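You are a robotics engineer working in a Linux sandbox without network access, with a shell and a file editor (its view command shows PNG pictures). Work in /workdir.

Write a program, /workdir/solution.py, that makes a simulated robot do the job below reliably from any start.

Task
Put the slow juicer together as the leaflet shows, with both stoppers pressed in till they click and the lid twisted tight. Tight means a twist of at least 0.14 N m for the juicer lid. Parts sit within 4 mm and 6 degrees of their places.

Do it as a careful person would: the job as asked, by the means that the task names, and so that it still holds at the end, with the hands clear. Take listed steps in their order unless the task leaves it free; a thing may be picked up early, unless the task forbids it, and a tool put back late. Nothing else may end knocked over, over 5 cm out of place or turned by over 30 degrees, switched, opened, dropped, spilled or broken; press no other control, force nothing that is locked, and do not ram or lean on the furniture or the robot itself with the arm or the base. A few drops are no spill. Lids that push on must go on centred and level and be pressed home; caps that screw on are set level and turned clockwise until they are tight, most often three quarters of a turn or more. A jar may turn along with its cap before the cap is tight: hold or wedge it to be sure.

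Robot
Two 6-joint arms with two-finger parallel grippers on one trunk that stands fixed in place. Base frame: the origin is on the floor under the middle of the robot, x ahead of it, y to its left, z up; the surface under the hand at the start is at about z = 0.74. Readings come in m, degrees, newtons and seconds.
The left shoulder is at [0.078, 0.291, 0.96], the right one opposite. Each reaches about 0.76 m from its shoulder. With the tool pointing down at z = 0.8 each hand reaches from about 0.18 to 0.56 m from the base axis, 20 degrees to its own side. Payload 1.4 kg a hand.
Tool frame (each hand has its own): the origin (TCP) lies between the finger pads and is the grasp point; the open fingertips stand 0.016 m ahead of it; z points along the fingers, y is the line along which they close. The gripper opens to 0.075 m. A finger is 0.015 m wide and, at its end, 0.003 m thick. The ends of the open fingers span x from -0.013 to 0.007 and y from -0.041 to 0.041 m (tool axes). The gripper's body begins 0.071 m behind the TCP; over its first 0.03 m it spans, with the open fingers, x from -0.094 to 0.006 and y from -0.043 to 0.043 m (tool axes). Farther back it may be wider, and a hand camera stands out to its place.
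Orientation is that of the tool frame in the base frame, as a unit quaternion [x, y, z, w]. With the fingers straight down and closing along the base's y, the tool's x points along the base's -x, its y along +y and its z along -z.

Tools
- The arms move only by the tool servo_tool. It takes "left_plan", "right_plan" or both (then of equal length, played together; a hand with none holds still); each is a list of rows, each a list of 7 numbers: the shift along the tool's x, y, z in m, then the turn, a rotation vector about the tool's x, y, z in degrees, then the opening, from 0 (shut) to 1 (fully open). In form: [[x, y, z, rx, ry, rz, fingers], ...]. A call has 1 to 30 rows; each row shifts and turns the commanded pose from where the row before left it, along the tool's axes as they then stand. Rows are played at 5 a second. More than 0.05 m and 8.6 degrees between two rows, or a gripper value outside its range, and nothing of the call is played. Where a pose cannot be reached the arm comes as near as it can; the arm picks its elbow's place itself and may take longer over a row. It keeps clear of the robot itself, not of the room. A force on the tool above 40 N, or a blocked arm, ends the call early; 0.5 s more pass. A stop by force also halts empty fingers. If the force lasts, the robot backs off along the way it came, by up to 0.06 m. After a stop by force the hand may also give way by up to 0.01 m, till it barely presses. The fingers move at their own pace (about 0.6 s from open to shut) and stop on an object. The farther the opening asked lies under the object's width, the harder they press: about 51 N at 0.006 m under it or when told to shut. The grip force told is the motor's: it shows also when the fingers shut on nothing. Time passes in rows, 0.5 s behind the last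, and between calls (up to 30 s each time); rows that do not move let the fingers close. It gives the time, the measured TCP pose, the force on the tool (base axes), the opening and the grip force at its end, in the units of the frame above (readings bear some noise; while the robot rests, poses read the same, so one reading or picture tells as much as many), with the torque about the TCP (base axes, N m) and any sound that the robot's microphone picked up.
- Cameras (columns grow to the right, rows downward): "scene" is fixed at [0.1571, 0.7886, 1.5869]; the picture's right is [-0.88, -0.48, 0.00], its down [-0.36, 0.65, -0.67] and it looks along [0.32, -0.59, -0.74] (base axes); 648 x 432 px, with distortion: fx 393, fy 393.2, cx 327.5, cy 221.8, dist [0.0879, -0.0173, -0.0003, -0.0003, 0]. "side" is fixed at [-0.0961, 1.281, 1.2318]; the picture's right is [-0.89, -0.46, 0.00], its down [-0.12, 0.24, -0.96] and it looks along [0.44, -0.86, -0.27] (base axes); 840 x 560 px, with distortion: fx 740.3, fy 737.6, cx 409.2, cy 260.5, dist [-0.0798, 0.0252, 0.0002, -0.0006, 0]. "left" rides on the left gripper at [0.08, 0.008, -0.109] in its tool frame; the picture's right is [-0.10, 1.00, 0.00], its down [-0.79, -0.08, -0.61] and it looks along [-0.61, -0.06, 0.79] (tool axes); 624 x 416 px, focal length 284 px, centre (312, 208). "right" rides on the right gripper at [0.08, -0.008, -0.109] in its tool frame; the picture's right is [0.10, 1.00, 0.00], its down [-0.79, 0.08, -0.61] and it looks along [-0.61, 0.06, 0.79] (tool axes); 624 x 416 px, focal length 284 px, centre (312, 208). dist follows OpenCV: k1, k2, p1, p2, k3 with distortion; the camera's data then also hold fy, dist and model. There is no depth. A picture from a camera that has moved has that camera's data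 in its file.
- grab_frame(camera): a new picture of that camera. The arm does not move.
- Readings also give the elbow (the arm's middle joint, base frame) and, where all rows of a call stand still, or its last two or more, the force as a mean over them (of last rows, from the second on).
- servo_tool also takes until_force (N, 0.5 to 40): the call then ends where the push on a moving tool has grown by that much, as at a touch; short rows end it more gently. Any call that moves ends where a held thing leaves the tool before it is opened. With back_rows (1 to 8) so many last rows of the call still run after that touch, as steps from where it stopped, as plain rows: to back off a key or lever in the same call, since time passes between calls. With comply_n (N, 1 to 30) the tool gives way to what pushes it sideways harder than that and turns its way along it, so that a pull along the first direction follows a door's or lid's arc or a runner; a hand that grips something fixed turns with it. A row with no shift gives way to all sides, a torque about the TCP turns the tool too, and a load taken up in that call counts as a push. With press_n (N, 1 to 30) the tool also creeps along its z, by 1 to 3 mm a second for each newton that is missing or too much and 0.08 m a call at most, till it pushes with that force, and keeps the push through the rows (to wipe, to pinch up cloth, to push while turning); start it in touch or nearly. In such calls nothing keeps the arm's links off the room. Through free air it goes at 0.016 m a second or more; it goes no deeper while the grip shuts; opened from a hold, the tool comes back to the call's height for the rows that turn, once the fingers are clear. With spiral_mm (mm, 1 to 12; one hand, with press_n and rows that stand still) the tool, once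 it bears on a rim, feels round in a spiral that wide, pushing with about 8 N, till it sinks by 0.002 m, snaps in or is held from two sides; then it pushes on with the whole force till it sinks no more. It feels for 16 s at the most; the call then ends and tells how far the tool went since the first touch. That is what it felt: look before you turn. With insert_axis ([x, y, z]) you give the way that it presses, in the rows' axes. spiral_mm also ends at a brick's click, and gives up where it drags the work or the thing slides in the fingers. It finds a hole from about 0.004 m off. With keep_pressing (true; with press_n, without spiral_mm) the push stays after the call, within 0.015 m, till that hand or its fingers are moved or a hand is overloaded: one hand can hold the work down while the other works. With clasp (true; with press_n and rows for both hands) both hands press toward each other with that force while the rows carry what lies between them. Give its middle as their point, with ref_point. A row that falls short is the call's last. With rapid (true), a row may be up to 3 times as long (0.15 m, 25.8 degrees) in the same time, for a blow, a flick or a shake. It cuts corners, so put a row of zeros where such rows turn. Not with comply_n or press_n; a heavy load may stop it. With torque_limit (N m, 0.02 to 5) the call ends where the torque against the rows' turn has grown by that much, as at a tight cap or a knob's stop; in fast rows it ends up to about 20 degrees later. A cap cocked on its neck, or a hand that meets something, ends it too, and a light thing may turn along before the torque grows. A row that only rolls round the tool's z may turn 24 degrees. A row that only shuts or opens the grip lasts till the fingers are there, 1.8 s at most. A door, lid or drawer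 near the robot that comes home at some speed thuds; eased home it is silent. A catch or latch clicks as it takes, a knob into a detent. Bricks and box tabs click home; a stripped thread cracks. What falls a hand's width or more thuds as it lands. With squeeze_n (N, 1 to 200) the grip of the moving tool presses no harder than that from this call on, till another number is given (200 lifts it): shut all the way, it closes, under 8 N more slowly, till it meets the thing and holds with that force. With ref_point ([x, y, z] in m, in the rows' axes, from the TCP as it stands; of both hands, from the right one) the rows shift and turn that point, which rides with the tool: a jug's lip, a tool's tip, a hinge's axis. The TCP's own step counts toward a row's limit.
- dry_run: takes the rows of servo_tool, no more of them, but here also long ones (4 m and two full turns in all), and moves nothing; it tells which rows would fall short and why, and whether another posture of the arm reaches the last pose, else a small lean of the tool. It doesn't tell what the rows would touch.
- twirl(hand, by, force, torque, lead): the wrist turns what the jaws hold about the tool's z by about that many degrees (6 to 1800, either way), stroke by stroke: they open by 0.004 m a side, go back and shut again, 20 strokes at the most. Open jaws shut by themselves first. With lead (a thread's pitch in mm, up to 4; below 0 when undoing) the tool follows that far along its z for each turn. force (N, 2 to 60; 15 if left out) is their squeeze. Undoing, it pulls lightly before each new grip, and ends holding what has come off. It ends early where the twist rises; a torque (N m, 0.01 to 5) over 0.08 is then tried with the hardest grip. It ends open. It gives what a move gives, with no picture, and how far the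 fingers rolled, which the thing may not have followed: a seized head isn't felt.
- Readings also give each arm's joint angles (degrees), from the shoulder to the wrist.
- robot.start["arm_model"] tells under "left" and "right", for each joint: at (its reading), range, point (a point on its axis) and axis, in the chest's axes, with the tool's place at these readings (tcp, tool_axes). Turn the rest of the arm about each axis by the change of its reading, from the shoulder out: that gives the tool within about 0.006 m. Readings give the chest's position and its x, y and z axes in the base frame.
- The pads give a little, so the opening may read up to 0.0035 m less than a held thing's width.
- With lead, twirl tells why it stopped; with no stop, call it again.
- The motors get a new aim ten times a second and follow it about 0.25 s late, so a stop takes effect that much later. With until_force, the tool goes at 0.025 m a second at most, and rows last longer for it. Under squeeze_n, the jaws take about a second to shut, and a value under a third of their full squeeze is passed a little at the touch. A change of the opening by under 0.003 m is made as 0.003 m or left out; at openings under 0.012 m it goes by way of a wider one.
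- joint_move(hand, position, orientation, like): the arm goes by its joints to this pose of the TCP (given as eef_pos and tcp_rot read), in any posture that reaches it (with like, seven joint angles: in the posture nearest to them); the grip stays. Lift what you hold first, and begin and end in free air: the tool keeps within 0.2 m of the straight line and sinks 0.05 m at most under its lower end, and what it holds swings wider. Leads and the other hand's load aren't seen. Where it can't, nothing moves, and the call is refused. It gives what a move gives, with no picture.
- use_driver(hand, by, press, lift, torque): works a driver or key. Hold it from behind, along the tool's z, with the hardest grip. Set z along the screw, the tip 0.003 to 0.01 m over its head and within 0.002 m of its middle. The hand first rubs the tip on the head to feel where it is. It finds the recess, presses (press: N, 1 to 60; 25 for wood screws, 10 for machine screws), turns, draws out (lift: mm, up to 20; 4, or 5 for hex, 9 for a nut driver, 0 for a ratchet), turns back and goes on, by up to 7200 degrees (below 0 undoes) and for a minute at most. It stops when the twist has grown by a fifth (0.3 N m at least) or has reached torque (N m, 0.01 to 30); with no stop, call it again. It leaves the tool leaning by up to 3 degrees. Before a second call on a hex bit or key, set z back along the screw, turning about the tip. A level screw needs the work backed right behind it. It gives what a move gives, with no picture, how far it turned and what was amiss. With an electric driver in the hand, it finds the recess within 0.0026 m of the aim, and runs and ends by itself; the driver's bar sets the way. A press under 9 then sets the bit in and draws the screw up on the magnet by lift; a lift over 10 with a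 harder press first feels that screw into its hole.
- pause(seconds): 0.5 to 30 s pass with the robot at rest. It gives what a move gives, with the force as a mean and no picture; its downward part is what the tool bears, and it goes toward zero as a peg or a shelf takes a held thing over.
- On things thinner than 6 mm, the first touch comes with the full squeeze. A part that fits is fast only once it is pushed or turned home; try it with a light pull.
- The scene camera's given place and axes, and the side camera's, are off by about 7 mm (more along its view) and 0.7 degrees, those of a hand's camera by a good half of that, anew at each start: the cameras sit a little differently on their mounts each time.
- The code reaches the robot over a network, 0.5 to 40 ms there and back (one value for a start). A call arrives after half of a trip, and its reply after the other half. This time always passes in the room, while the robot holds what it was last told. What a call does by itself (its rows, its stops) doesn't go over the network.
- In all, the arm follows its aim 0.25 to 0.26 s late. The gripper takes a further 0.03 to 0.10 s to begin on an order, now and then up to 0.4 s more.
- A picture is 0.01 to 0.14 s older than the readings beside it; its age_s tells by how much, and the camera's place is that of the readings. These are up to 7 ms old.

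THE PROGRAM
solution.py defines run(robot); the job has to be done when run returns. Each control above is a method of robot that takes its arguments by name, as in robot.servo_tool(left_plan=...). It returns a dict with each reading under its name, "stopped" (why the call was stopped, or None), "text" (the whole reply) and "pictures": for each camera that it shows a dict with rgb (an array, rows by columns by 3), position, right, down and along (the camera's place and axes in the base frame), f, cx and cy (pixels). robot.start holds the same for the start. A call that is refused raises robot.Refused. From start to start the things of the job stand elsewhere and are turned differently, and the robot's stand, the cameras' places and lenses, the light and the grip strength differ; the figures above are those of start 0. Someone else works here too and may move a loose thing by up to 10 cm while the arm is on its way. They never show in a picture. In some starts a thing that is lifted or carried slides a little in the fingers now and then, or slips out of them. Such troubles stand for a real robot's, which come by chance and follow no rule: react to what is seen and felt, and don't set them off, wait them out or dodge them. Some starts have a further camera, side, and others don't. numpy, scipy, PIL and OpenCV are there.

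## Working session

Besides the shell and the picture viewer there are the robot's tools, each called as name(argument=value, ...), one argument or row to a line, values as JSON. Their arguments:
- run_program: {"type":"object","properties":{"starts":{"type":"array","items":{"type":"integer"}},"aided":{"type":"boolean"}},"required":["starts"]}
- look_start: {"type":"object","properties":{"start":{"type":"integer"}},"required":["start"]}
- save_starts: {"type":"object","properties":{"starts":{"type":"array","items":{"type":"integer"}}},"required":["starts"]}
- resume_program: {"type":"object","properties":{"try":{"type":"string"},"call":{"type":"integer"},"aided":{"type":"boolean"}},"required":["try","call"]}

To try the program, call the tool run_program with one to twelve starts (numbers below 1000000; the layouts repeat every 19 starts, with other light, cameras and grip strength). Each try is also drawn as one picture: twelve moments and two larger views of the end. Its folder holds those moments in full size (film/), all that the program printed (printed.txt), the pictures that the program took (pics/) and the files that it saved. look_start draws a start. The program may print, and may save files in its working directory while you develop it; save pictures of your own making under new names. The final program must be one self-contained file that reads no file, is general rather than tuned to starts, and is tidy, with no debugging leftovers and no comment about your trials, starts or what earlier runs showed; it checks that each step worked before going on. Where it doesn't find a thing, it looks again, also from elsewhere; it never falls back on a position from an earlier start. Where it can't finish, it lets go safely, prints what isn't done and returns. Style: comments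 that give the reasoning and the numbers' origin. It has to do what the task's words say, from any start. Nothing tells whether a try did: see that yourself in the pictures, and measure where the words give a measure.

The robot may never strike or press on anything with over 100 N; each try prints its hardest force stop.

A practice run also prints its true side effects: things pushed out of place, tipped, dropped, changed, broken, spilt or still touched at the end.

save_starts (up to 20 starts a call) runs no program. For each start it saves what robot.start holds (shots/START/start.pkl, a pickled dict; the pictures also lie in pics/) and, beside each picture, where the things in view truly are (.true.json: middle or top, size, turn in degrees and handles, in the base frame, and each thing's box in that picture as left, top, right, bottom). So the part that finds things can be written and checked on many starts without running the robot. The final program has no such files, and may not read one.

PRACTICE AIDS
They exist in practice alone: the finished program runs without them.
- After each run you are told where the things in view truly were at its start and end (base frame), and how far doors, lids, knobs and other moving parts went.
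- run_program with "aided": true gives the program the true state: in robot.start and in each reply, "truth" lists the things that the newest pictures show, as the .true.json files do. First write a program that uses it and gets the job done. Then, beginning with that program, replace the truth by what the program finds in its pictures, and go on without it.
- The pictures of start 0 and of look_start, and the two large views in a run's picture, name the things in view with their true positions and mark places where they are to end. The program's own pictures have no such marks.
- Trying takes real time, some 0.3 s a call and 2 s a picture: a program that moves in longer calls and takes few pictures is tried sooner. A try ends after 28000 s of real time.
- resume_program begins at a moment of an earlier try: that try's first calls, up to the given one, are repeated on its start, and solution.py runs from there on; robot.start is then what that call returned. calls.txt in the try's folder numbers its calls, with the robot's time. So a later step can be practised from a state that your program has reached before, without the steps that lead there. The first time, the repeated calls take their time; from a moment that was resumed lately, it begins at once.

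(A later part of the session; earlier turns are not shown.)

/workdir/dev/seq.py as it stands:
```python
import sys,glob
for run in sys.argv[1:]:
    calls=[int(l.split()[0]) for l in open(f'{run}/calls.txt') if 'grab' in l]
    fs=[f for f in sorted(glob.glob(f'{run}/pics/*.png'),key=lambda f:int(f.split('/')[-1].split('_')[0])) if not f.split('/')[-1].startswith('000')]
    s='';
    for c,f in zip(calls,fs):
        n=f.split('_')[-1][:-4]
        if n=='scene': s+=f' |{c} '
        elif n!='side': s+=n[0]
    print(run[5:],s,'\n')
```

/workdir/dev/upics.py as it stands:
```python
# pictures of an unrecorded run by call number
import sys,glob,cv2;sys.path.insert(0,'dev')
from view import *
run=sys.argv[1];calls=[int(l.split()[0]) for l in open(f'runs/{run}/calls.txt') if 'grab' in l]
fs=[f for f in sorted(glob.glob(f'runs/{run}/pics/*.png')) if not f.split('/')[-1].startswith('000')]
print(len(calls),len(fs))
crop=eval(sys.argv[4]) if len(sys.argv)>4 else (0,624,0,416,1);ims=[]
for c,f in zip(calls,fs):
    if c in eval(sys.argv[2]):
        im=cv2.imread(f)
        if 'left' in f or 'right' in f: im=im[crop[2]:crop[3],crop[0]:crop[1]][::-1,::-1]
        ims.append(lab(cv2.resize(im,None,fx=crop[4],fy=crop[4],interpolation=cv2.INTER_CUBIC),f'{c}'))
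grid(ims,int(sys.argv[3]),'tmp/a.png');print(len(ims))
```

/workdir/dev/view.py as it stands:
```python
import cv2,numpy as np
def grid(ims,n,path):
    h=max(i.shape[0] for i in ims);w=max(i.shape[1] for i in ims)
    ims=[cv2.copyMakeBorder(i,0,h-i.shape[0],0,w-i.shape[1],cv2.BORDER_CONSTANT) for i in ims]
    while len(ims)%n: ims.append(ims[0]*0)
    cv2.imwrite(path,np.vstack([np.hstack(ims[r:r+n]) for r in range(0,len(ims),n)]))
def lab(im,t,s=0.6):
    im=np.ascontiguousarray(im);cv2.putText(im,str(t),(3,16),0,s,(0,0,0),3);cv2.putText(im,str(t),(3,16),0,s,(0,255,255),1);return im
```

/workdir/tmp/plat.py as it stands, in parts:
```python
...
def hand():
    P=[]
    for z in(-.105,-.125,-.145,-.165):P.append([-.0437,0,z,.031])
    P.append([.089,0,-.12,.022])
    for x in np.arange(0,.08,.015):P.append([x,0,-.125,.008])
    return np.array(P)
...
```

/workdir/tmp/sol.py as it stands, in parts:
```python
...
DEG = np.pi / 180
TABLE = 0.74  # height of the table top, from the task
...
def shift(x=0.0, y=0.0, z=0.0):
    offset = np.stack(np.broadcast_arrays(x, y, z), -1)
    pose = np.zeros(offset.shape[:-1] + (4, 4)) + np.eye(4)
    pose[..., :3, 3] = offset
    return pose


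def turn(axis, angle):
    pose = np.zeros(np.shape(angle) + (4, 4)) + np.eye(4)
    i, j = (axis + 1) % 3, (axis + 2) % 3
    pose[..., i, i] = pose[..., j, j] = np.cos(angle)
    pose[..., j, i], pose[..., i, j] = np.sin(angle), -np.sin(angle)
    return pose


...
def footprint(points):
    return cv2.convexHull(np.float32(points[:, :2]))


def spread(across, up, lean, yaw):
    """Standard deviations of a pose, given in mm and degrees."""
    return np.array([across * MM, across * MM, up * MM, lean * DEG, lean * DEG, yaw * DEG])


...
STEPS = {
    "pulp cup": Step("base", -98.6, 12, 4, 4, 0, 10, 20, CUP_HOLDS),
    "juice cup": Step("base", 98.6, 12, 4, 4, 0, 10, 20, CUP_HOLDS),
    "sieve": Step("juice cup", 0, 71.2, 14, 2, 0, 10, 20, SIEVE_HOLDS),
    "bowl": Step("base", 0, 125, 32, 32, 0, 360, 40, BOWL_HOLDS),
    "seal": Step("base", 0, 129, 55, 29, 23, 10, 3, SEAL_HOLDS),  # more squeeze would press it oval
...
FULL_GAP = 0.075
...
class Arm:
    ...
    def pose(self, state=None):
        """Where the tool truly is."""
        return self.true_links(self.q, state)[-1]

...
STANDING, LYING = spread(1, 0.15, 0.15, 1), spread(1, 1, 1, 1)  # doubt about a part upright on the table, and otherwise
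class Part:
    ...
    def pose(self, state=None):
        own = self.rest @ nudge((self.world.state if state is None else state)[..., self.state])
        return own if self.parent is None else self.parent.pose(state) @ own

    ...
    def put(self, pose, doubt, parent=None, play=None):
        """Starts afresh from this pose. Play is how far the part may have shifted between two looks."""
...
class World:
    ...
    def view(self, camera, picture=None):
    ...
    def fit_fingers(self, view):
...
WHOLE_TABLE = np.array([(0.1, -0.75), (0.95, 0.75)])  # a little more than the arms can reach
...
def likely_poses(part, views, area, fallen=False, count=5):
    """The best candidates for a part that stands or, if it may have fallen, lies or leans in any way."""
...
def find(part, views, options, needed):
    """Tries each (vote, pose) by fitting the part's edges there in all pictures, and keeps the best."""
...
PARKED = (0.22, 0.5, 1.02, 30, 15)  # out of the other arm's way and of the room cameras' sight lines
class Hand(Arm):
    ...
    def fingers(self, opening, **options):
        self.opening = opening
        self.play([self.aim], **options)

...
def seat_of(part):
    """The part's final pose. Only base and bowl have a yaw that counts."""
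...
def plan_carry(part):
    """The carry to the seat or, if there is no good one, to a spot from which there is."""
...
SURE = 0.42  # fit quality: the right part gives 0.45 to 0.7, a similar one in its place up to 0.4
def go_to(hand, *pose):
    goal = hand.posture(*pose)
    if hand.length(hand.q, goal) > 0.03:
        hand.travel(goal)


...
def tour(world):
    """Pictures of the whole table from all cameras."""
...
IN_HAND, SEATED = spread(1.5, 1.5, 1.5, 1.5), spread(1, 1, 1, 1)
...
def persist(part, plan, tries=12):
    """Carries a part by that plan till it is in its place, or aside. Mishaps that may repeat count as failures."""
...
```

```bash
cd /workdir && cp solution.py tmp/final_e.py && cat dev/endcheck.py dev/sealcheck.py; python3 dev/seq.py runs/086_start279 runs/086_start284 runs/085_start282; cat runs/086_*/printed.txt
```

```text
# crops of seal, stoppers and cups in an unaided run. usage: RUN:x,y,yaw ...
import sys,glob,json,cv2,numpy as np;sys.path.insert(0,'/workdir/dev')
from view import *
ims=[]
for a in sys.argv[1:]:
    run,p=a.split(':');x,y,yaw=map(float,p.split(','));c,s=np.cos(np.radians(yaw)),np.sin(np.radians(yaw))
    fs=sorted(glob.glob(f'/workdir/runs/{run}/pics/*.png'),key=lambda f:int(f.split('/')[-1].split('_')[0]))
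    def crop(f,d,z,size):
        j=json.load(open(f[:-3]+'json'));P=np.array([x+c*d,y+s*d,z])-j['position'];P=np.array([j['right'],j['down'],j['along']])@P
        if P[2]<.08: return None,9
        im=cv2.imread(f);u=P[:2]/P[2]*j['f']+[j['cx'],j['cy']];r=size/P[2]*j['f']
        if min(u)<r*.4 or u[0]>im.shape[1]-r*.4 or u[1]>im.shape[0]-r*.4: return None,9
        im=cv2.resize(cv2.getRectSubPix(im,(int(2*r),)*2,tuple(map(float,u))),(200,200),interpolation=cv2.INTER_CUBIC)
        return np.ascontiguousarray(im[::-1,::-1] if 'left' in f or 'right' in f else im),np.linalg.norm(P)
    def orange(im):
        h=cv2.cvtColor(im[35:165,35:165],cv2.COLOR_BGR2HSV);return ((h[...,0]>8)&(h[...,0]<24)&(h[...,1]>110)&(h[...,2]>75)).mean()
    n=len(fs)
    for d,z,size,sel,far in (0,.873,.05,fs[:n-105],.3),(-.08,.896,.055,fs,.4),(-.08,.896,.055,fs,1.6),(.08,.896,.055,fs,.4),(.08,.896,.055,fs,1.6):
        out=np.zeros((200,200,3),np.uint8)
        for f in sel[::-1]:
            im,r=crop(f,d,z,size)
            if r<far and (far<1 or r>.4) and orange(im)>.04:
                if far>1: im=crop(f,d*1.1,.84,.1)[0]
                if im is None: continue
                out=lab(im,run[9:]+' '+f.split('/')[-1][:-4]);break
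        ims.append(out)
grid(ims,5,'/workdir/tmp/a.png')
# last hand pictures that show orange at the shaft's foot before the cage goes in. usage: RUN:x,y ...
import sys,glob,json,cv2,numpy as np;sys.path.insert(0,'/workdir/dev')
from view import *
ims=[]
for a in sys.argv[1:]:
    run,p=a.split(':');x,y=map(float,p.split(',')[:2])
    fs=sorted(glob.glob(f'/workdir/runs/{run}/pics/*.png'),key=lambda f:int(f.split('/')[-1].split('_')[0]))
    got=[]
    for f in fs:
        if not('left' in f or 'right' in f): continue
        j=json.load(open(f[:-3]+'json'));P=np.array([x,y,.873])-j['position'];P=np.array([j['right'],j['down'],j['along']])@P
        if P[2]<.08 or np.linalg.norm(P)>.33: continue
        u=P[:2]/P[2]*j['f']+[j['cx'],j['cy']];r=.05/P[2]*j['f']
        if min(u)<r*.4 or u[0]>624-r*.4 or u[1]>416-r*.4: continue
        im=cv2.resize(cv2.getRectSubPix(cv2.imread(f),(int(2*r),)*2,tuple(map(float,u))),(150,150),interpolation=cv2.INTER_CUBIC)
        h=cv2.cvtColor(im[20:130,20:130],cv2.COLOR_BGR2HSV);o=((h[...,0]>8)&(h[...,0]<24)&(h[...,1]>90)&(h[...,2]>70)).mean()
        k=int(f.split('/')[-1].split('_')[0])
        if o>.015:
            if got and k-got[-1][0]>14 and len(got)>=3: break
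            got.append((k,lab(np.ascontiguousarray(im[::-1,::-1]),run[9:]+' %d'%k)))
    got=[g[1] for g in got[-2:]]
    ims+=got+[np.zeros((150,150,3),np.uint8)]*(2-len(got))
grid(ims,8,'/workdir/tmp/a.png')
086_start279  |3 llllllllrrrrrrrrr |42 rrrrrrl |80 llll |93 lllr |109 rrrr |122 rrrrrr |141 rrrr |154 rrrl |170 llll |183 llll |198 llll |211 lllr |232 rrrr |245 rrrl |261 llll |274 llllllr |299 rrl |308 llll |332 lllll |346 llll |369 llll |382 llll |402 llll |415 llllll |438 llll |451 llr |470 rrrr |483 rrr |500 rrrr |513 rrrrr |570 rrrr |583 rrrr |600 rrrr |613 rrr 

086_start284  |3 llllllllrrrrrrrrl |42 llll |55 lllr |71 rrrr |85 rrrrrr |105 rrrr |118 rrrl |134 llll |148 lllr |169 rrrr |182 rrrl |198 llll |211 llll |234 lllll |248 llll |271 llll |284 llll |303 llll |316 lllll |336 llll |349 lll |366 llll |380 lll |398 llll |411 lllr |461 rrrr |474 rrrl |492 llll |505 lll 

085_start282  |3 llllllllrrrrrrrrr |42 rrrr |55 rrrl |72 llll |86 llllll |105 llll |118 llll |133 llll |146 llll |166 llll |179 llll |202 lllll |216 llll |239 llll |252 llll |271 llll |284 lllll |308 llll |321 lll |340 llll |353 lll |372 llll |385 lllr |437 rrrr |450 rrrl |466 llll |479 llll |496 llll |509 lll 
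```

```bash
cd /workdir && python3 dev/endcheck.py 085_start282:0.583,0.209,115.5 && cp tmp/a.png tmp/b.png && python3 dev/sealcheck.py 086_start279:0.545,0.007 086_start284:0.512,0.089 085_start282:0.583,0.209 && cp tmp/a.png tmp/c.png && python3 dev/upics.py 086_start279 "range(255,335)" 8 "(0,624,0,416,0.28)" && python3 - <<'EOF'
import cv2,numpy as np
ims=[cv2.imread(f'/workdir/tmp/{n}.png') for n in 'bca']
w=max(i.shape[1] for i in ims)
cv2.imwrite('/workdir/tmp/d.png',np.vstack([np.pad(i,((0,0),(0,w-i.shape[1]),(0,0))) for i in ims]))
EOF
```

```text
225 225
31
```

View /workdir/tmp/d.png

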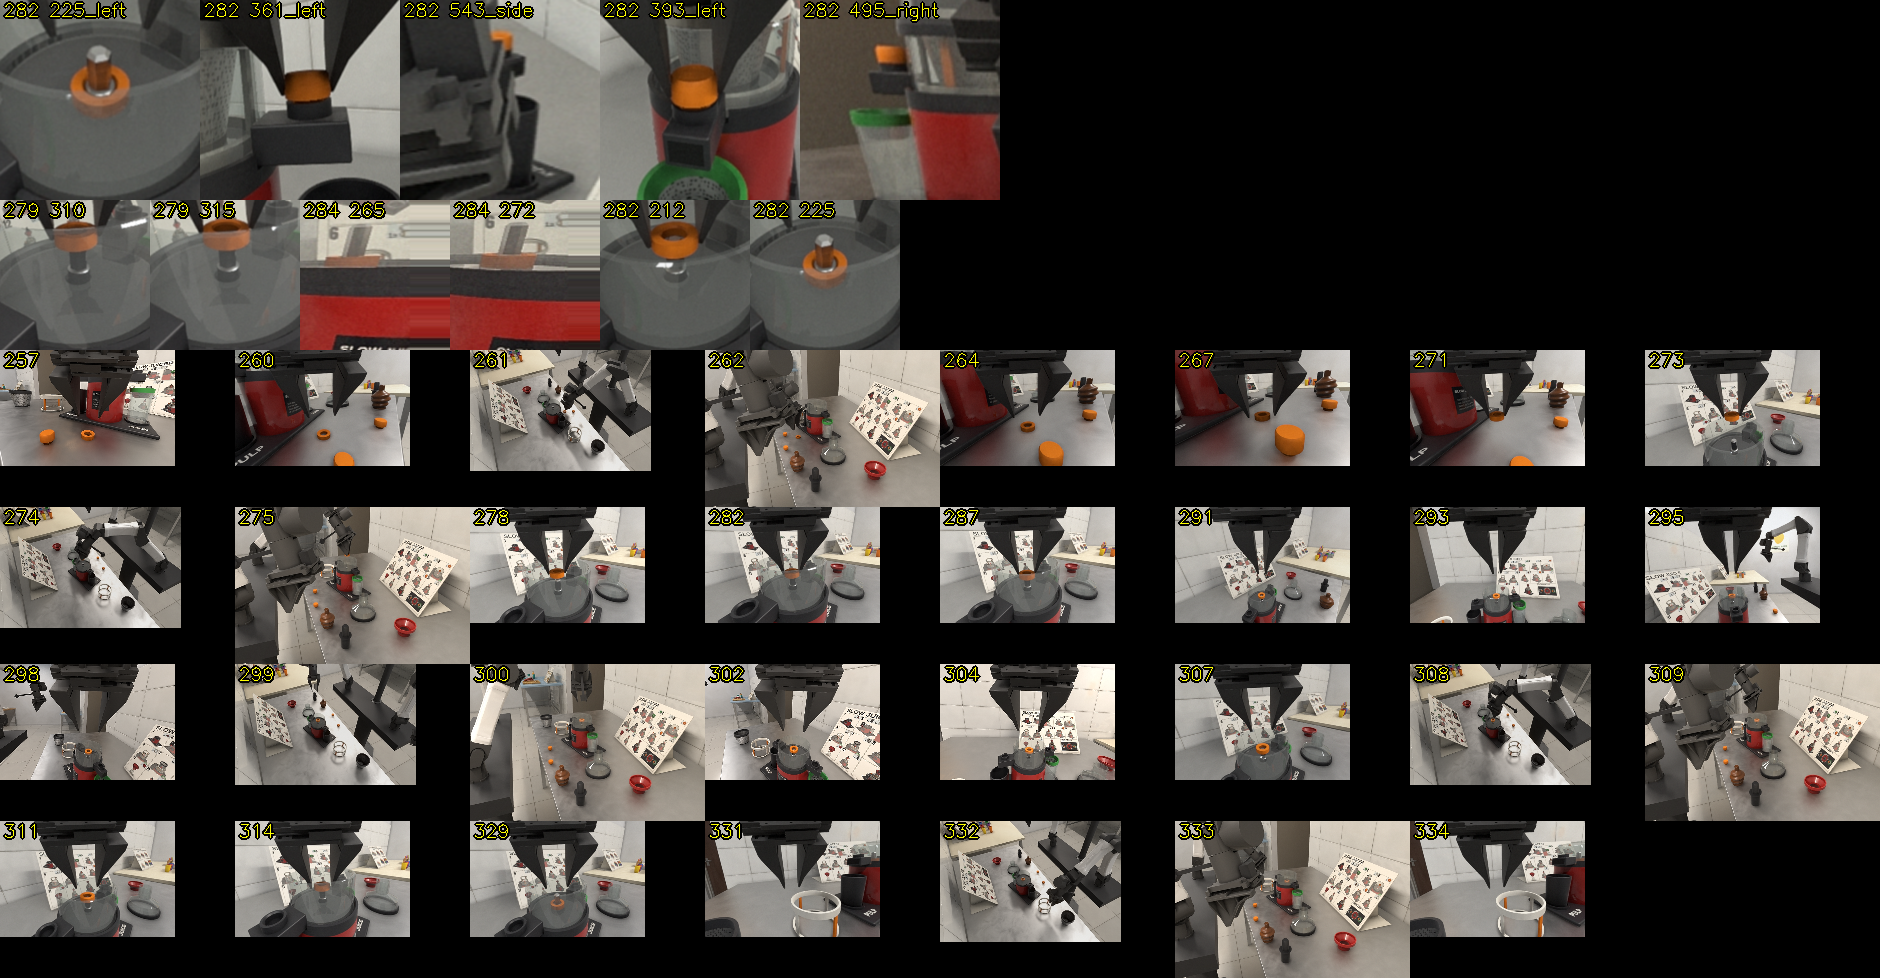

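```bash
cd /workdir && cat dev/build.py && cat dev/exp19.py && cat dev/trace.py | head -60 && grep -n "^def find" -A48 src/e_xfind.py
```

```text
import sys,glob
def source(tail=None):
    s=''.join(open(f).read() for f in sorted(glob.glob('/workdir/src/?_*.py')))
    for t in (tail or []):
        if '@' in t:
            import pickle,zlib,base64
            r,n=t.split('@');d=pickle.load(open(f'/workdir/runs/{r}/log.pkl','rb'));n=int(n);m=d['marks'][n];m['call']=n
            last=[e[2] for e in d['log'][:n] if 'left_eef_pos' in e[2]]
            m['start']={**d['start'],**(last[-1] if last else {}),'pictures':{k:None for k in d['start']['pictures']}};m['truth']=m['start'].get('truth')
            s+='\nMARK=%r\n'%base64.b64encode(zlib.compress(pickle.dumps(m)))
        else: s+='\n'+open(f'/workdir/dev/{t}.py').read()
    return s
def load(*tail):
    import types
    import os;t='/workdir/tmp/sol%d.tmp'%os.getpid();open(t,'w').write(source(tail));os.replace(t,'/workdir/tmp/sol.py');sys.path.insert(0,'/workdir/tmp');import sol;return sol
if __name__=='__main__':
    open('/workdir/solution.py','w').write(source(sys.argv[1:]).rstrip()+'\n');print(len(source(sys.argv[1:]).splitlines()),'lines')
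# lets the seal fall into the bowl, beside the shaft
def resumed(W):
    part=W.parts['seal'];c=plan_carry(part);take(part,c);h=c.hand
    h.back_off(.04,raised);confirm_held(h,part);h.travel(h.joints_for(c.tool(part,.07))[0]);confirm_held(h,part)
    d=unit((turn(Z,60*DEG)@h.pose())[:2,Z])*.031;c=c._replace(aside=tuple(d))
    h.steer(c.tool(part,.05));h.steer(c.tool(part,.022));confirm_held(h,part)
    release(h,False);relocate(part);mark(REC,W)
    persist(part,plan_carry)
# development tail: records everything and prints a compact trace
import traceback
REC=None;OUT=[]
def say(*a): OUT.append(' '.join(str(x) for x in a))
def terr(part):
    if not REC.truth or part.name=='leaflet': return ''
    t,tb=true_of(REC,part),true_of(REC,part.world.base)
    if not(t and tb): return ''
    e=apply(part.pose(),[0,0,part.shape.height/2])-apply(part.world.base.pose(),[0,0,.0785])-(np.array(t['centre'])-tb['centre'])
    y=' yaw est%.0f true%.0f'%(wrap(yaw_of(part.pose())-yaw_of(part.world.base.pose()),np.pi)/DEG,wrap((t['yaw']-tb['yaw'])*DEG,np.pi)/DEG) if part.name in('bowl','cage') else ''
    return ' err%s foot%.0f tilt%s'%(np.round(e*1000).astype(int),(t['foot_top_z'][0]-TABLE)*1000,t['tilt'])+y
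def where(part):
    if not part.step: return terr(part)
    d=offset_of(part)
    return (' off%s lean%.0f'%(d*1000,lean_of(part.pose())/DEG) if norm(d[:2])<.03 else ' at%s'%np.round((part.pose()[:3,3]-[0,0,TABLE])*1000))+terr(part)
def spy(name,after=None,before=None):
    f=globals()[name]
    def g(*a,**k):
        if before: before(*a,**k)
        try: r=f(*a,**k)
        except Trouble as e:
            if not getattr(e,'told',0): say('  !!',REC.n,name,type(e).__name__,e);e.told=1
            raise
        if after: after(r,*a,*k.values())
        return r
    globals()[name]=g
    for k_,v in FINISH.items():
        if v is f: FINISH[k_]=g
_fit=World.fit_part
def fit_part(s,view,part,loose=0,shaded=False):
    f=_fit(s,view,part,loose,shaded);part.last='q%.2f n%d j%.0f L%d%s'%(f.quality,f.support,getattr(f,'jar',-1),loose,'S'*shaded);return f
World.fit_part=fit_part
spy('plan_carry',lambda c,p:say('==',REC.n,p.name,c.hand.name,'tilt%.0f cost%.1f'%(np.arccos(-c.grip.tool[2,2])/DEG,c.cost),'' if c.spot is None else 'via %s'%(c.spot[:2,3]*1000)))
spy('confirm',lambda r,h,p:say('    look',REC.n,p.last,where(p),'gap%.1f'%(h.gap*1000)))
spy('inspect',lambda r,h,p:say('    seen',REC.n,p.last,where(p)))
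spy('confirm_held',lambda r,h,p:say('    held',REC.n,p.last,where(p),'gap%.1f'%(h.gap*1000)))
spy('descend',lambda r,p,c,rest:say('  descend',REC.n,r,'aside',np.array(c.aside)*1000,'F',c.hand.force.round(0)))
spy('relocate',lambda r,p:say('  relocated',REC.n,p.name,where(p)))
spy('spotted',lambda r,p:say('  spotted',REC.n,p.name,r,p.missed,where(p)))
spy('check_table')
spy('seek',lambda r,p,*a:say('  sought',REC.n,p.name,where(p),'lean%.0f'%(lean_of(p.pose())/DEG)))
spy('move',lambda r,p,c:say('  moved',REC.n,p.name,p.done))
spy('persist',None,lambda p,*a:mark(REC,p.world))
spy('bring_within_reach',None,lambda w:mark(REC,w))
spy('plan_aside',lambda c,p:say('==',REC.n,p.name,c.hand.name,'aside cost%.1f'%c.cost,c.spot[:2,3]*1000))
spy('plan_draw',lambda d,w:say('==',REC.n,'draw side',d.side,d.way,len(d.moves)-1,[p.name for p in d.in_way],'over%.0f'%(overreach(w,w.base.pose())*1000)))
spy('pull',lambda r,b,d:say('  pulled',REC.n,b.pose()[:2,3]*1000,'%.0f'%(yaw_of(b.pose())/DEG),'over%.0f'%(overreach(b.world,b.pose())*1000),REC.truth and [true_of(REC,b)[k] for k in('centre','yaw')]))
for n_ in('push_seal_home','click_stopper','key_auger','tighten_lid'): spy(n_,lambda r,p,c:say('  finished',REC.n,r,where(p),'F',c.hand.force.round(0),'T',c.hand.torque*10))
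for n_ in('take','bring','let_go','survey','plan_way_out'): spy(n_)
_run=run
def brief():
    """one line for the console"""
    s=[]
    for l in OUT:
        w=l.split()
        if s and w[0]=='!!' and s[-1].endswith(' '.join(w[4:])[:60]+']') and s[-1].startswith('['+w[1]): continue
        if w[0]=='spotted': s.append('(%s%s)'%(w[2][:3],'+' if 'True' in w else '-'))
        elif w[0]=='!!': s.append('[%s %s]'%(w[1],' '.join(w[4:])[:60]))
        elif w[0]=='descend' and w[2]=='False': s.append('x')
        elif w[0]=='moved': s.append(''.join(x[:3] for x in w[2:-1])+('' if w[-1]=='True' else '?'))
180:def find(part, views, options, needed):
181-    """Tries each (vote, pose) by fitting the part's edges there in all pictures, and keeps the best."""
182-    world, part.known, last = part.world, False, part.pose()
183-    before, matches = (world.state, world.covariance, part.rest, part.parent, part.play), []
184-    for vote, pose in options:
185-        # The nearest pictures go first. The base has to start with the room cameras, as the arms still err.
186-        if part is not world.base:
187-            views = sorted(views, key=lambda view: norm(world.camera(view)[:3, 3] - pose[:3, 3]))
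188-        standing = norm(pose[Z, :3] - part.shape.stance[Z, :3]) < 0.6 * DEG and abs(pose[Z, 3] - TABLE) < 0.6 * MM
189-        across = 3 + 0.06 * part.shape.radius / MM
190-        # Off the table top the lean is in doubt. A poor first picture can mislead a wide search, so a narrow one too.
191-        doubts = [spread(across, 0.15, 0.15, 8)] if standing else [spread(across, across, lean, 8) for lean in (1, 8)]
192-        play = STANDING if standing else LYING
193-        for doubt, yaw in product(doubts, (0, np.pi) if part.name == "bowl" else (0,)):
194-            world.state, world.covariance = (np.copy(array) for array in before[:2])
195-            part.put(pose @ turn(Z, yaw), doubt, play=play)
196-            fits = [world.fit_part(view, part) for view in views]
197-            support = np.sqrt([fit.support for fit in fits])
198-            quality = support @ [fit.quality for fit in fits] / (support.sum() + 5)
199-            sunk = TABLE - apply(part.pose(), part.shape.skin)[:, Z].min()
200-            quality -= 0.03 * max(sunk / MM - 2, 0)  # true fits lie 2 mm under the table top at the most
201-            if quality > needed:
202-                matches.append((quality + 0.3 * vote, (world.state, world.covariance, part.rest, None, play)))
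203-    _, best = max([(0, before), *matches], key=lambda match: match[0])
204-    world.state, world.covariance, part.rest, part.parent, part.play = best
205-    part.known = bool(matches)
206-    if part.known and part is world.base:
207-        # Its two ends look alike. At first the lettering tells them apart, later the way it stood before.
208-        if world.table is None:
209-            wrong_way = lettering(world, views, 1) > lettering(world, views, -1)
210-        else:
211-            wrong_way = part.pose()[:, X] @ last[:, X] < 0
212-        if wrong_way:
213-            part.put(part.pose() @ turn(Z, np.pi), STANDING)
214-    return part.known
```

```bash
cd /workdir && cat > dev/exp20.py <<'EOF'
# from the end of the failed try 085_start279: sets the world up anew and goes on with the seal
def run(robot):
    pics={}
    for c in 'scene','side','left','right': pics.update(robot.grab_frame(camera=c)['pictures'])
    robot.start['pictures']=pics
    W=World(robot)
    for h in W.arms: h.fingers(FULL_GAP)
    for h in W.arms: W.fit_fingers(W.view(h.name))
    at={'base':(.546,.007,-75),'hopper':(.63,-.432,0),'screen':(.406,.391,0),'pusher':(.387,-.418,0),'auger':(.354,-.284,0),'lid':(.527,-.26,0),
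        'pulp stopper':(.359,.018,0),'juice stopper':(.336,-.122,0),'seal':(.693,-.05,0),'cage':(.482,.232,115)}
    P=lambda n:shift(*at[n][:2],TABLE)@turn(Z,at[n][2]*DEG)
    W.base.put(P('base'),spread(5,.15,.15,3),play=STANDING)
    W.table=footprint(np.array([(.3,-.45,0),(.3,.43,0),(.8,.3,0),(.67,-.47,0)]))
    for n in list(STEPS)[:4]:
        p=W.parts[n];p.put(seat_of(p),SEATED,W.parts[p.step.support]);p.done=True
    views=tour(W)
    for n in at: print(n,find(W.parts[n],views,[(0,P(n))],.3),W.parts[n].pose()[:3,3].round(3))
    p=W.parts['leaflet'];print(find(p,views,likely_poses(p,views,WHOLE_TABLE),SURE))
    def plan(p):
        c=plan_carry(p);print(p.name,p.failures,p.cramped,c.cost,c.hand.name,c.spot is None,p.pose()[:3,3].round(3));return c
    try: persist(W.parts['seal'],plan)
    except Trouble as e: print(e)
    print(W.parts['seal'].done)
    for h in W.arms: go_to(h,*PARKED)
EOF
python3 dev/build.py exp20
```

```text
2359 lines
```

resume_program(
  try="085_start279",
  call=305,
)

```text
start 279: the program ran to its end; ended at 780 s after 130 calls; force stops 0; side effects: none; picture: runs/087_start279/film.png
truly, at the start (base frame, m): juicer base middle [0.57, -0.01, 0.818], turned -90.0 degrees; juice cup middle [0.473, -0.426, 0.783], turned -97.0 degrees; pulp cup middle [0.355, 0.111, 0.783], turned -87.0 degrees; cup sieve middle [0.427, -0.126, 0.752], turned -100.0 degrees; juicer bowl middle [0.807, 0.211, 0.769], turned 78.0 degrees; shaft seal middle [0.684, -0.133, 0.744], turned -140.0 degrees; wiper cage middle [0.482, 0.232, 0.773], turned 115.0 degrees; juicing screen middle [0.406, 0.391, 0.779], turned 70.0 degrees; auger middle [0.354, -0.284, 0.784], turned -87.0 degrees; hopper middle [0.63, -0.432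, 0.762], turned 108.0 degrees; pusher middle [0.387, -0.418, 0.788], turned -179.0 degrees; spout stopper middle [0.336, -0.122, 0.75], turned -151.0 degrees; spout stopper middle [0.359, 0.018, 0.75], turned 104.0 degrees; juicer lid middle [0.527, -0.26, 0.792], turned -170.0 degrees
truly, at the end (base frame, m): juicer base middle [0.546, 0.007, 0.818], turned -75.0 degrees; juice cup middle [0.571, -0.087, 0.795], turned -2.0 degrees; pulp cup middle [0.521, 0.102, 0.795], turned -102.0 degrees; cup sieve middle [0.571, -0.087, 0.836], turned -65.0 degrees; juicer bowl middle [0.545, 0.008, 0.894], turned -75.0 degrees; shaft seal middle [0.546, 0.007, 0.873], turned -130.0 degrees; wiper cage middle [0.482, 0.232, 0.773], turned 115.0 degrees; juicing screen middle [0.406, 0.391, 0.779], turned 70.0 degrees; auger middle [0.354, -0.284, 0.784], turned -87.0 degrees; hopper middle [0.63, -0.432, 0.762], turned 108.0 degrees; pusher middle [0.387, -0.418, 0.788], turned -179.0 degrees; spout stopper middle [0.336, -0.122, 0.75], turned -151.0 degrees; spout stopper middle [0.359, 0.018, 0.75], turned 104.0 degrees; juicer lid middle [0.527, -0.26, 0.792], turned -170.0 degrees
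base True [0.547 0.012 0.74 ]
hopper True [ 0.631 -0.432  0.74 ]
screen True [0.406 0.394 0.74 ]
pusher True [ 0.387 -0.419  0.74 ]
auger True [ 0.354 -0.285  0.74 ]
lid True [ 0.527 -0.26   0.74 ]
pulp stopper True [0.359 0.018 0.74 ]
juice stopper True [ 0.336 -0.122  0.74 ]
seal True [ 0.693 -0.05   0.74 ]
cage True [0.482 0.234 0.74 ]
True
seal 0 0 inf left True [ 0.692 -0.05   0.74 ]
seal 1 0 inf left True [ 0.691 -0.05   0.74 ]
seal 2 1 15.379229889801763 right False [ 0.691 -0.051  0.74 ]
seal 2 0 7.350877724293149 left True [0.321 0.042 0.74 ]
True
```

```bash
cd /workdir && python3 dev/build.py && cmp solution.py tmp/final_e.py && echo same
```

```text
2334 lines
same
```

run_program(
  starts=[285,286,287,288,289,290],
)

```text
start 285: the program ran to its end; ended at 663 s after 531 calls; force stops 0; side effects: none; picture: runs/088_start285/film.png
truly, at the start (base frame, m): juicer base middle [0.589, 0.145, 0.818], turned -80.0 degrees; juice cup middle [0.389, -0.37, 0.783], turned 37.0 degrees; pulp cup middle [0.348, 0.374, 0.783], turned 19.0 degrees; cup sieve middle [0.416, 0.01, 0.752], turned -77.0 degrees; juicer bowl middle [0.642, 0.453, 0.769], turned -129.0 degrees; shaft seal middle [0.369, -0.072, 0.744], turned -175.0 degrees; wiper cage middle [0.454, 0.376, 0.773], turned -88.0 degrees; juicing screen middle [0.441, 0.55, 0.779], turned 132.0 degrees; auger middle [0.385, 0.232, 0.784], turned -171.0 degrees; hopper middle [0.531, -0.33, 0.762], turned -109.0 degrees; pusher middle [0.494, -0.144, 0.788], turned 0.0 degrees; spout stopper middle [0.431, 0.075, 0.75], turned -13.0 degrees; spout stopper middle [0.328, 0.063, 0.75], turned -126.0 degrees; juicer lid middle [0.62, -0.164, 0.792], turned -167.0 degrees
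truly, at the end (base frame, m): juicer base middle [0.589, 0.145, 0.818], turned -80.0 degrees; pulp cup middle [0.573, 0.242, 0.795], turned -52.0 degrees; cup sieve middle [0.607, 0.049, 0.836], turned -58.0 degrees; juicer bowl middle [0.589, 0.146, 0.894], turned -82.0 degrees; wiper cage middle [0.589, 0.146, 0.902], turned -81.0 degrees; juicing screen middle [0.59, 0.145, 0.908], turned 78.0 degrees; auger middle [0.589, 0.145, 0.921], turned 165.0 degrees; hopper middle [0.589, 0.146, 1.027], turned -25.0 degrees; pusher middle [0.589, 0.146, 1.019], turned 38.0 degrees; spout stopper middle [0.577, 0.225, 0.896], turned -35.0 degrees; juicer lid middle [0.589, 0.146, 0.967], turned 41.0 degrees

start 286: the program ran to its end; ended at 844 s after 677 calls; force stops 0; side effects: none; picture: runs/088_start286/film.png
truly, at the start (base frame, m): juicer base middle [0.55, 0.101, 0.818], turned 5.0 degrees; juice cup middle [0.422, -0.285, 0.783], turned -109.0 degrees; pulp cup middle [0.383, 0.234, 0.783], turned 15.0 degrees; cup sieve middle [0.35, 0.155, 0.752], turned -90.0 degrees; juicer bowl middle [0.602, 0.351, 0.769], turned -140.0 degrees; shaft seal middle [0.329, -0.094, 0.744], turned -48.0 degrees; wiper cage middle [0.407, 0.432, 0.773], turned -82.0 degrees; juicing screen middle [0.414, 0.619, 0.779], turned 107.0 degrees; auger middle [0.42, -0.039, 0.784], turned -65.0 degrees; hopper middle [0.631, -0.296, 0.762], turned 136.0 degrees; pusher middle [0.418, -0.127, 0.788], turned -78.0 degrees; spout stopper middle [0.351, 0.094, 0.75], turned -50.0 degrees; spout stopper middle [0.336, -0.148, 0.75], turned 129.0 degrees; juicer lid middle [0.622, -0.065, 0.792], turned -91.0 degrees
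truly, at the end (base frame, m): juicer base middle [0.51, 0.103, 0.818], turned 4.0 degrees; juice cup middle [0.609, 0.11, 0.795], turned -100.0 degrees; pulp cup middle [0.413, 0.096, 0.795], turned 9.0 degrees; cup sieve middle [0.608, 0.11, 0.836], turned -108.0 degrees; juicer bowl middle [0.509, 0.103, 0.894], turned 2.0 degrees; wiper cage middle [0.51, 0.103, 0.902], turned 178.0 degrees; juicing screen middle [0.509, 0.102, 0.908], turned 28.0 degrees; auger middle [0.51, 0.103, 0.922], turned -55.0 degrees; hopper middle [0.51, 0.103, 1.027], turned -174.0 degrees; pusher middle [0.51, 0.103, 1.019], turned -56.0 degrees; spout stopper middle [0.429, 0.1, 0.896], turned -18.0 degrees; spout stopper middle [0.589, 0.106, 0.896], turned -167.0 degrees; juicer lid middle [0.509, 0.103, 0.967], turned 91.0 degrees

start 287: the program ran to its end; ended at 950 s after 696 calls; force stops 1, the hardest at 255 N; side effects: none; picture: runs/088_start287/film.png
truly, at the start (base frame, m): juicer base middle [0.427, -0.013, 0.818], turned 178.0 degrees; juice cup middle [0.338, -0.319, 0.783], turned -7.0 degrees; pulp cup middle [0.233, 0.068, 0.783], turned -161.0 degrees; cup sieve middle [0.394, -0.155, 0.752], turned 126.0 degrees; juicer bowl middle [0.57, 0.186, 0.769], turned 164.0 degrees; shaft seal middle [0.232, -0.115, 0.744], turned 64.0 degrees; wiper cage middle [0.371, 0.178, 0.773], turned -109.0 degrees; juicing screen middle [0.257, 0.319, 0.779], turned 79.0 degrees; auger middle [0.222, -0.224, 0.784], turned -154.0 degrees; hopper middle [0.415, -0.494, 0.762], turned 29.0 degrees; pusher middle [0.529, -0.512, 0.788], turned 108.0 degrees; spout stopper middle [0.289, -0.456, 0.75], turned 8.0 degrees; spout stopper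 middle [0.24, -0.374, 0.75], turned 159.0 degrees; juicer lid middle [0.456, -0.285, 0.792], turned -169.0 degrees; juicer leaflet middle [0.71, -0.307, 0.873], turned -91.0 degrees
truly, at the end (base frame, m): juicer base middle [0.427, -0.013, 0.818], turned 177.0 degrees; juice cup middle [0.329, -0.009, 0.795], turned 10.0 degrees; pulp cup middle [0.524, -0.018, 0.795], turned 169.0 degrees; cup sieve middle [0.328, -0.01, 0.836], turned 138.0 degrees; juicer bowl middle [0.428, -0.013, 0.894], turned 176.0 degrees; wiper cage middle [0.428, -0.014, 0.902], turned 177.0 degrees; juicing screen middle [0.427, -0.013, 0.908], turned -3.0 degrees; auger middle [0.426, -0.012, 0.922], turned -118.0 degrees; hopper middle [0.428, -0.013, 1.027], turned 177.0 degrees; pusher middle [0.428, -0.013, 1.019], turned 165.0 degrees; spout stopper middle [0.348, -0.008, 0.896], turned 75.0 degrees; spout stopper middle [0.508, -0.018, 0.896], turned -104.0 degrees; juicer lid middle [0.428, -0.013, 0.967], turned 44.0 degrees

start 288: the program ran to its end; ended at 827 s after 611 calls; force stops 0; side effects: none; picture: runs/088_start288/film.png
truly, at the start (base frame, m): juicer base middle [0.591, 0.053, 0.818], turned 81.0 degrees; juice cup middle [0.537, -0.389, 0.783], turned 9.0 degrees; pulp cup middle [0.364, 0.409, 0.783], turned 143.0 degrees; cup sieve middle [0.365, 0.072, 0.752], turned 155.0 degrees; juicer bowl middle [0.635, 0.39, 0.769], turned 83.0 degrees; shaft seal middle [0.396, 0.172, 0.744], turned 93.0 degrees; wiper cage middle [0.472, 0.267, 0.773], turned 1.0 degrees; juicing screen middle [0.488, 0.419, 0.779], turned -59.0 degrees; auger middle [0.411, -0.051, 0.784], turned -10.0 degrees; hopper middle [0.674,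 -0.428, 0.762], turned 18.0 degrees; pusher middle [0.482, -0.238, 0.788], turned -87.0 degrees; spout stopper middle [0.457, 0.132, 0.75], turned 123.0 degrees; spout stopper middle [0.37, -0.132, 0.75], turned 34.0 degrees; juicer lid middle [0.655, -0.26, 0.792], turned 88.0 degrees
truly, at the end (base frame, m): juicer base middle [0.57, 0.056, 0.818], turned 92.0 degrees; juice cup middle [0.568, 0.153, 0.795], turned 31.0 degrees; pulp cup middle [0.572, -0.042, 0.795], turned 115.0 degrees; cup sieve middle [0.567, 0.153, 0.836], turned 137.0 degrees; juicer bowl middle [0.57, 0.056, 0.894], turned 91.0 degrees; wiper cage middle [0.57, 0.056, 0.902], turned -89.0 degrees; juicing screen middle [0.57, 0.056, 0.908], turned -99.0 degrees; auger middle [0.57, 0.057, 0.922], turned -23.0 degrees; hopper middle [0.57, 0.057, 1.027], turned 72.0 degrees; pusher middle [0.571, 0.056, 1.019], turned -66.0 degrees; spout stopper middle [0.569, 0.136, 0.896], turned 85.0 degrees; spout stopper middle [0.571, -0.024, 0.896], turned 66.0 degrees; juicer lid middle [0.57, 0.056, 0.967], turned -81.0 degrees

start 289: the program ran to its end; ended at 641 s after 507 calls; force stops 0; side effects: none; picture: runs/088_start289/film.png
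truly, at the start (base frame, m): juicer base middle [0.497, 0.002, 0.818], turned -98.0 degrees; juice cup middle [0.268, -0.164, 0.783], turned -89.0 degrees; pulp cup middle [0.318, 0.107, 0.783], turned 165.0 degrees; cup sieve middle [0.341, -0.293, 0.752], turned -97.0 degrees; juicer bowl middle [0.554, 0.313, 0.769], turned -12.0 degrees; shaft seal middle [0.315, -0.086, 0.744], turned 168.0 degrees; wiper cage middle [0.353, 0.253, 0.773], turned -81.0 degrees; juicing screen middle [0.342, 0.417, 0.779], turned 113.0 degrees; auger middle [0.495, -0.375, 0.784], turned -95.0 degrees; hopper middle [0.27, -0.387, 0.762], turned -87.0 degrees; pusher middle [0.289, -0.016, 0.788], turned 177.0 degrees; spout stopper middle [0.371, -0.071, 0.75], turned 48.0 degrees; spout stopper middle [0.367, -0.119, 0.75], turned -19.0 degrees; juicer lid middle [0.512, -0.252, 0.792], turned 100.0 degrees
truly, at the end (base frame, m): juicer base middle [0.497, 0.002, 0.818], turned -98.0 degrees; juice cup middle [0.484, -0.094, 0.795], turned -67.0 degrees; cup sieve middle [0.484, -0.094, 0.836], turned -45.0 degrees; juicer bowl middle [0.497, 0.001, 0.894], turned -99.0 degrees; wiper cage middle [0.496, 0.001, 0.902], turned -99.0 degrees; juicing screen middle [0.496, 0.001, 0.908], turned 63.0 degrees; auger middle [0.497, 0.002, 0.921], turned -93.0 degrees; hopper middle [0.497, 0.002, 1.027], turned 14.0 degrees; pusher middle [0.497, 0.002, 1.019], turned -162.0 degrees; spout stopper middle [0.485, -0.078, 0.896], turned 80.0 degrees; spout stopper middle [0.509, 0.081, 0.896], turned -27.0 degrees; juicer lid middle [0.497, 0.001, 0.967], turned -49.0 degrees

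start 290: the program ran to its end; ended at 557 s after 327 calls; force stops 0; side effects: none; picture: runs/088_start290/film.png
truly, at the start (base frame, m): juicer base middle [0.49, 0.11, 0.818], turned 1.0 degrees; juice cup middle [0.311, -0.396, 0.783], turned 150.0 degrees; pulp cup middle [0.204, 0.214, 0.783], turned -94.0 degrees; cup sieve middle [0.27, 0.073, 0.752], turned -157.0 degrees; juicer bowl middle [0.554, 0.325, 0.769], turned 171.0 degrees; shaft seal middle [0.2, -0.026, 0.744], turned 122.0 degrees; wiper cage middle [0.304, 0.252, 0.773], turned -89.0 degrees; juicing screen middle [0.243, 0.396, 0.779], turned -152.0 degrees; auger middle [0.274, -0.27, 0.784], turned 81.0 degrees; hopper middle [0.512, -0.36, 0.762], turned -1.0 degrees; pusher middle [0.53, -0.256, 0.788], turned 153.0 degrees; spout stopper middle [0.314, 0.161, 0.75], turned -65.0 degrees; spout stopper middle [0.401, 0.002, 0.75], turned 139.0 degrees; juicer lid middle [0.453, -0.114, 0.792], turned -4.0 degrees
truly, at the end (base frame, m): juicer base middle [0.49, 0.11, 0.818], turned 1.0 degrees; juice cup middle [0.589, 0.111, 0.795], turned 171.0 degrees; pulp cup middle [0.391, 0.109, 0.795], turned 134.0 degrees; cup sieve middle [0.59, 0.111, 0.836], turned -108.0 degrees; juicer bowl middle [0.49, 0.109, 0.894], turned 1.0 degrees; shaft seal middle [0.167, 0.011, 0.744], turned -23.0 degrees; wiper cage middle [0.304, 0.252, 0.773], turned -89.0 degrees; juicing screen middle [0.243, 0.396, 0.779], turned -152.0 degrees; auger middle [0.274, -0.27, 0.784], turned 81.0 degrees; hopper middle [0.512, -0.36, 0.762], turned -1.0 degrees; pusher middle [0.53, -0.256, 0.788], turned 153.0 degrees; spout stopper middle [0.314, 0.161, 0.75], turned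 -65.0 degrees; spout stopper middle [0.401, 0.002, 0.75], turned 139.0 degrees; juicer lid middle [0.453, -0.114, 0.792], turned -4.0 degrees
Giving up, as the seal doesn't get into its place. Not done: seal, cage, screen, auger, pulp stopper, juice stopper, lid, hopper, pusher
```

```bash
cd /workdir && python3 dev/seq.py runs/088_start287 runs/088_start290 runs/088_start286 runs/088_start288; cat runs/088_start287/printed.txt; grep -v "servo_tool$\|grab_frame$" runs/088_start287/calls.txt | head; cat dev/seq.py dev/upics.py
```

```text
088_start287  |3 llllllllrrrrrrrrr |41 rrrr |55 rrrr |70 rrrr |83 rrrrrr |102 rrrr |115 rrrl |131 llll |144 lllr |165 rrrr |179 rrrr |194 rrrr |207 rrrlrr |236 rrr |244 rrrl |269 lllll |283 llll |306 llll |319 llll |338 llll |351 llllr |376 rrrrr |390 rrrrr |411 rrrr |424 rrr |441 rrrrrr |461 rr |468 llllllllrrrrrrrrrrrrr |514 rrrr |527 rrrr |576 rrrrrrr |597 rrr |605 rrrr |618 rrrr |633 rrrr |646 rrrr |663 rrrr |676 rrr 

088_start290  |3 llllllllrrrrrrrrl |41  |43 lrllll |60 lllr |76  |78 lrrrrr |94 rrrrll |114  |116 lrllll |131 llll |146 llll |159 llll |174 llll |187 lllr |207 rrrrrrr |230 rr |236  |238  |240 rrrl |251 ll |257  |259 lr |263  |265 lr |269  |271 lrllll |283 lllllrll |303 ll |309  |311 lr |315  |317 lr |321  |323 lr 

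088_start286  |3 llllllllrrrrrrrrrrr |46 rrrr |59 rrrr |74 rrrr |87 rrrr |102 rrrrlrl |136 llll |149 llll |165 llll |178  |180 lrlllllr |202 rrrr |215 rrrl |232 llll |245  |247 lrllll |264  |266 lrllll |281 llll |298 llll |311 llll |330 llll |345 llll |368 lllll |382 llll |405 llll |420 llll |439 llll |453 lllll |476 llll |489 lll |507 lllll |521 lllllllll |549 llll |562 lllr |612 rrrr |625 rrrl |642 llll |657 lll 

088_start288  |3 llllllllrrrrrrrrl |42 lllllll |71 llll |84  |86 lrlllr |104 rrrr |117 rrrr |132 rrrr |145 rrrrrl |166 llll |179 llllll |198 llll |211 llll |226 llll |241 llll |260 llll |273 llll |296 lllll |310 llll |334 llll |347 llll |366 llll |379 lllllr |407 rrrr |420 rrl |439 llll |452 llr |471 rrrr |486 rrrrr |545 rrrr |558 rrrl |577 llll |591 lll 

import sys,glob
for run in sys.argv[1:]:
    calls=[int(l.split()[0]) for l in open(f'{run}/calls.txt') if 'grab' in l]
    fs=[f for f in sorted(glob.glob(f'{run}/pics/*.png'),key=lambda f:int(f.split('/')[-1].split('_')[0])) if not f.split('/')[-1].startswith('000')]
    s='';
    for c,f in zip(calls,fs):
        n=f.split('_')[-1][:-4]
        if n=='scene': s+=f' |{c} '
        elif n!='side': s+=n[0]
    print(run[5:],s,'\n')
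# pictures of an unrecorded run by call number
import sys,glob,cv2;sys.path.insert(0,'dev')
from view import *
run=sys.argv[1];calls=[int(l.split()[0]) for l in open(f'runs/{run}/calls.txt') if 'grab' in l]
fs=[f for f in sorted(glob.glob(f'runs/{run}/pics/*.png')) if not f.split('/')[-1].startswith('000')]
print(len(calls),len(fs))
crop=eval(sys.argv[4]) if len(sys.argv)>4 else (0,624,0,416,1);ims=[]
for c,f in zip(calls,fs):
    if c in eval(sys.argv[2]):
        im=cv2.imread(f)
        if 'left' in f or 'right' in f: im=im[crop[2]:crop[3],crop[0]:crop[1]][::-1,::-1]
        ims.append(lab(cv2.resize(im,None,fx=crop[4],fy=crop[4],interpolation=cv2.INTER_CUBIC),f'{c}'))
grid(ims,int(sys.argv[3]),'tmp/a.png');print(len(ims))
```

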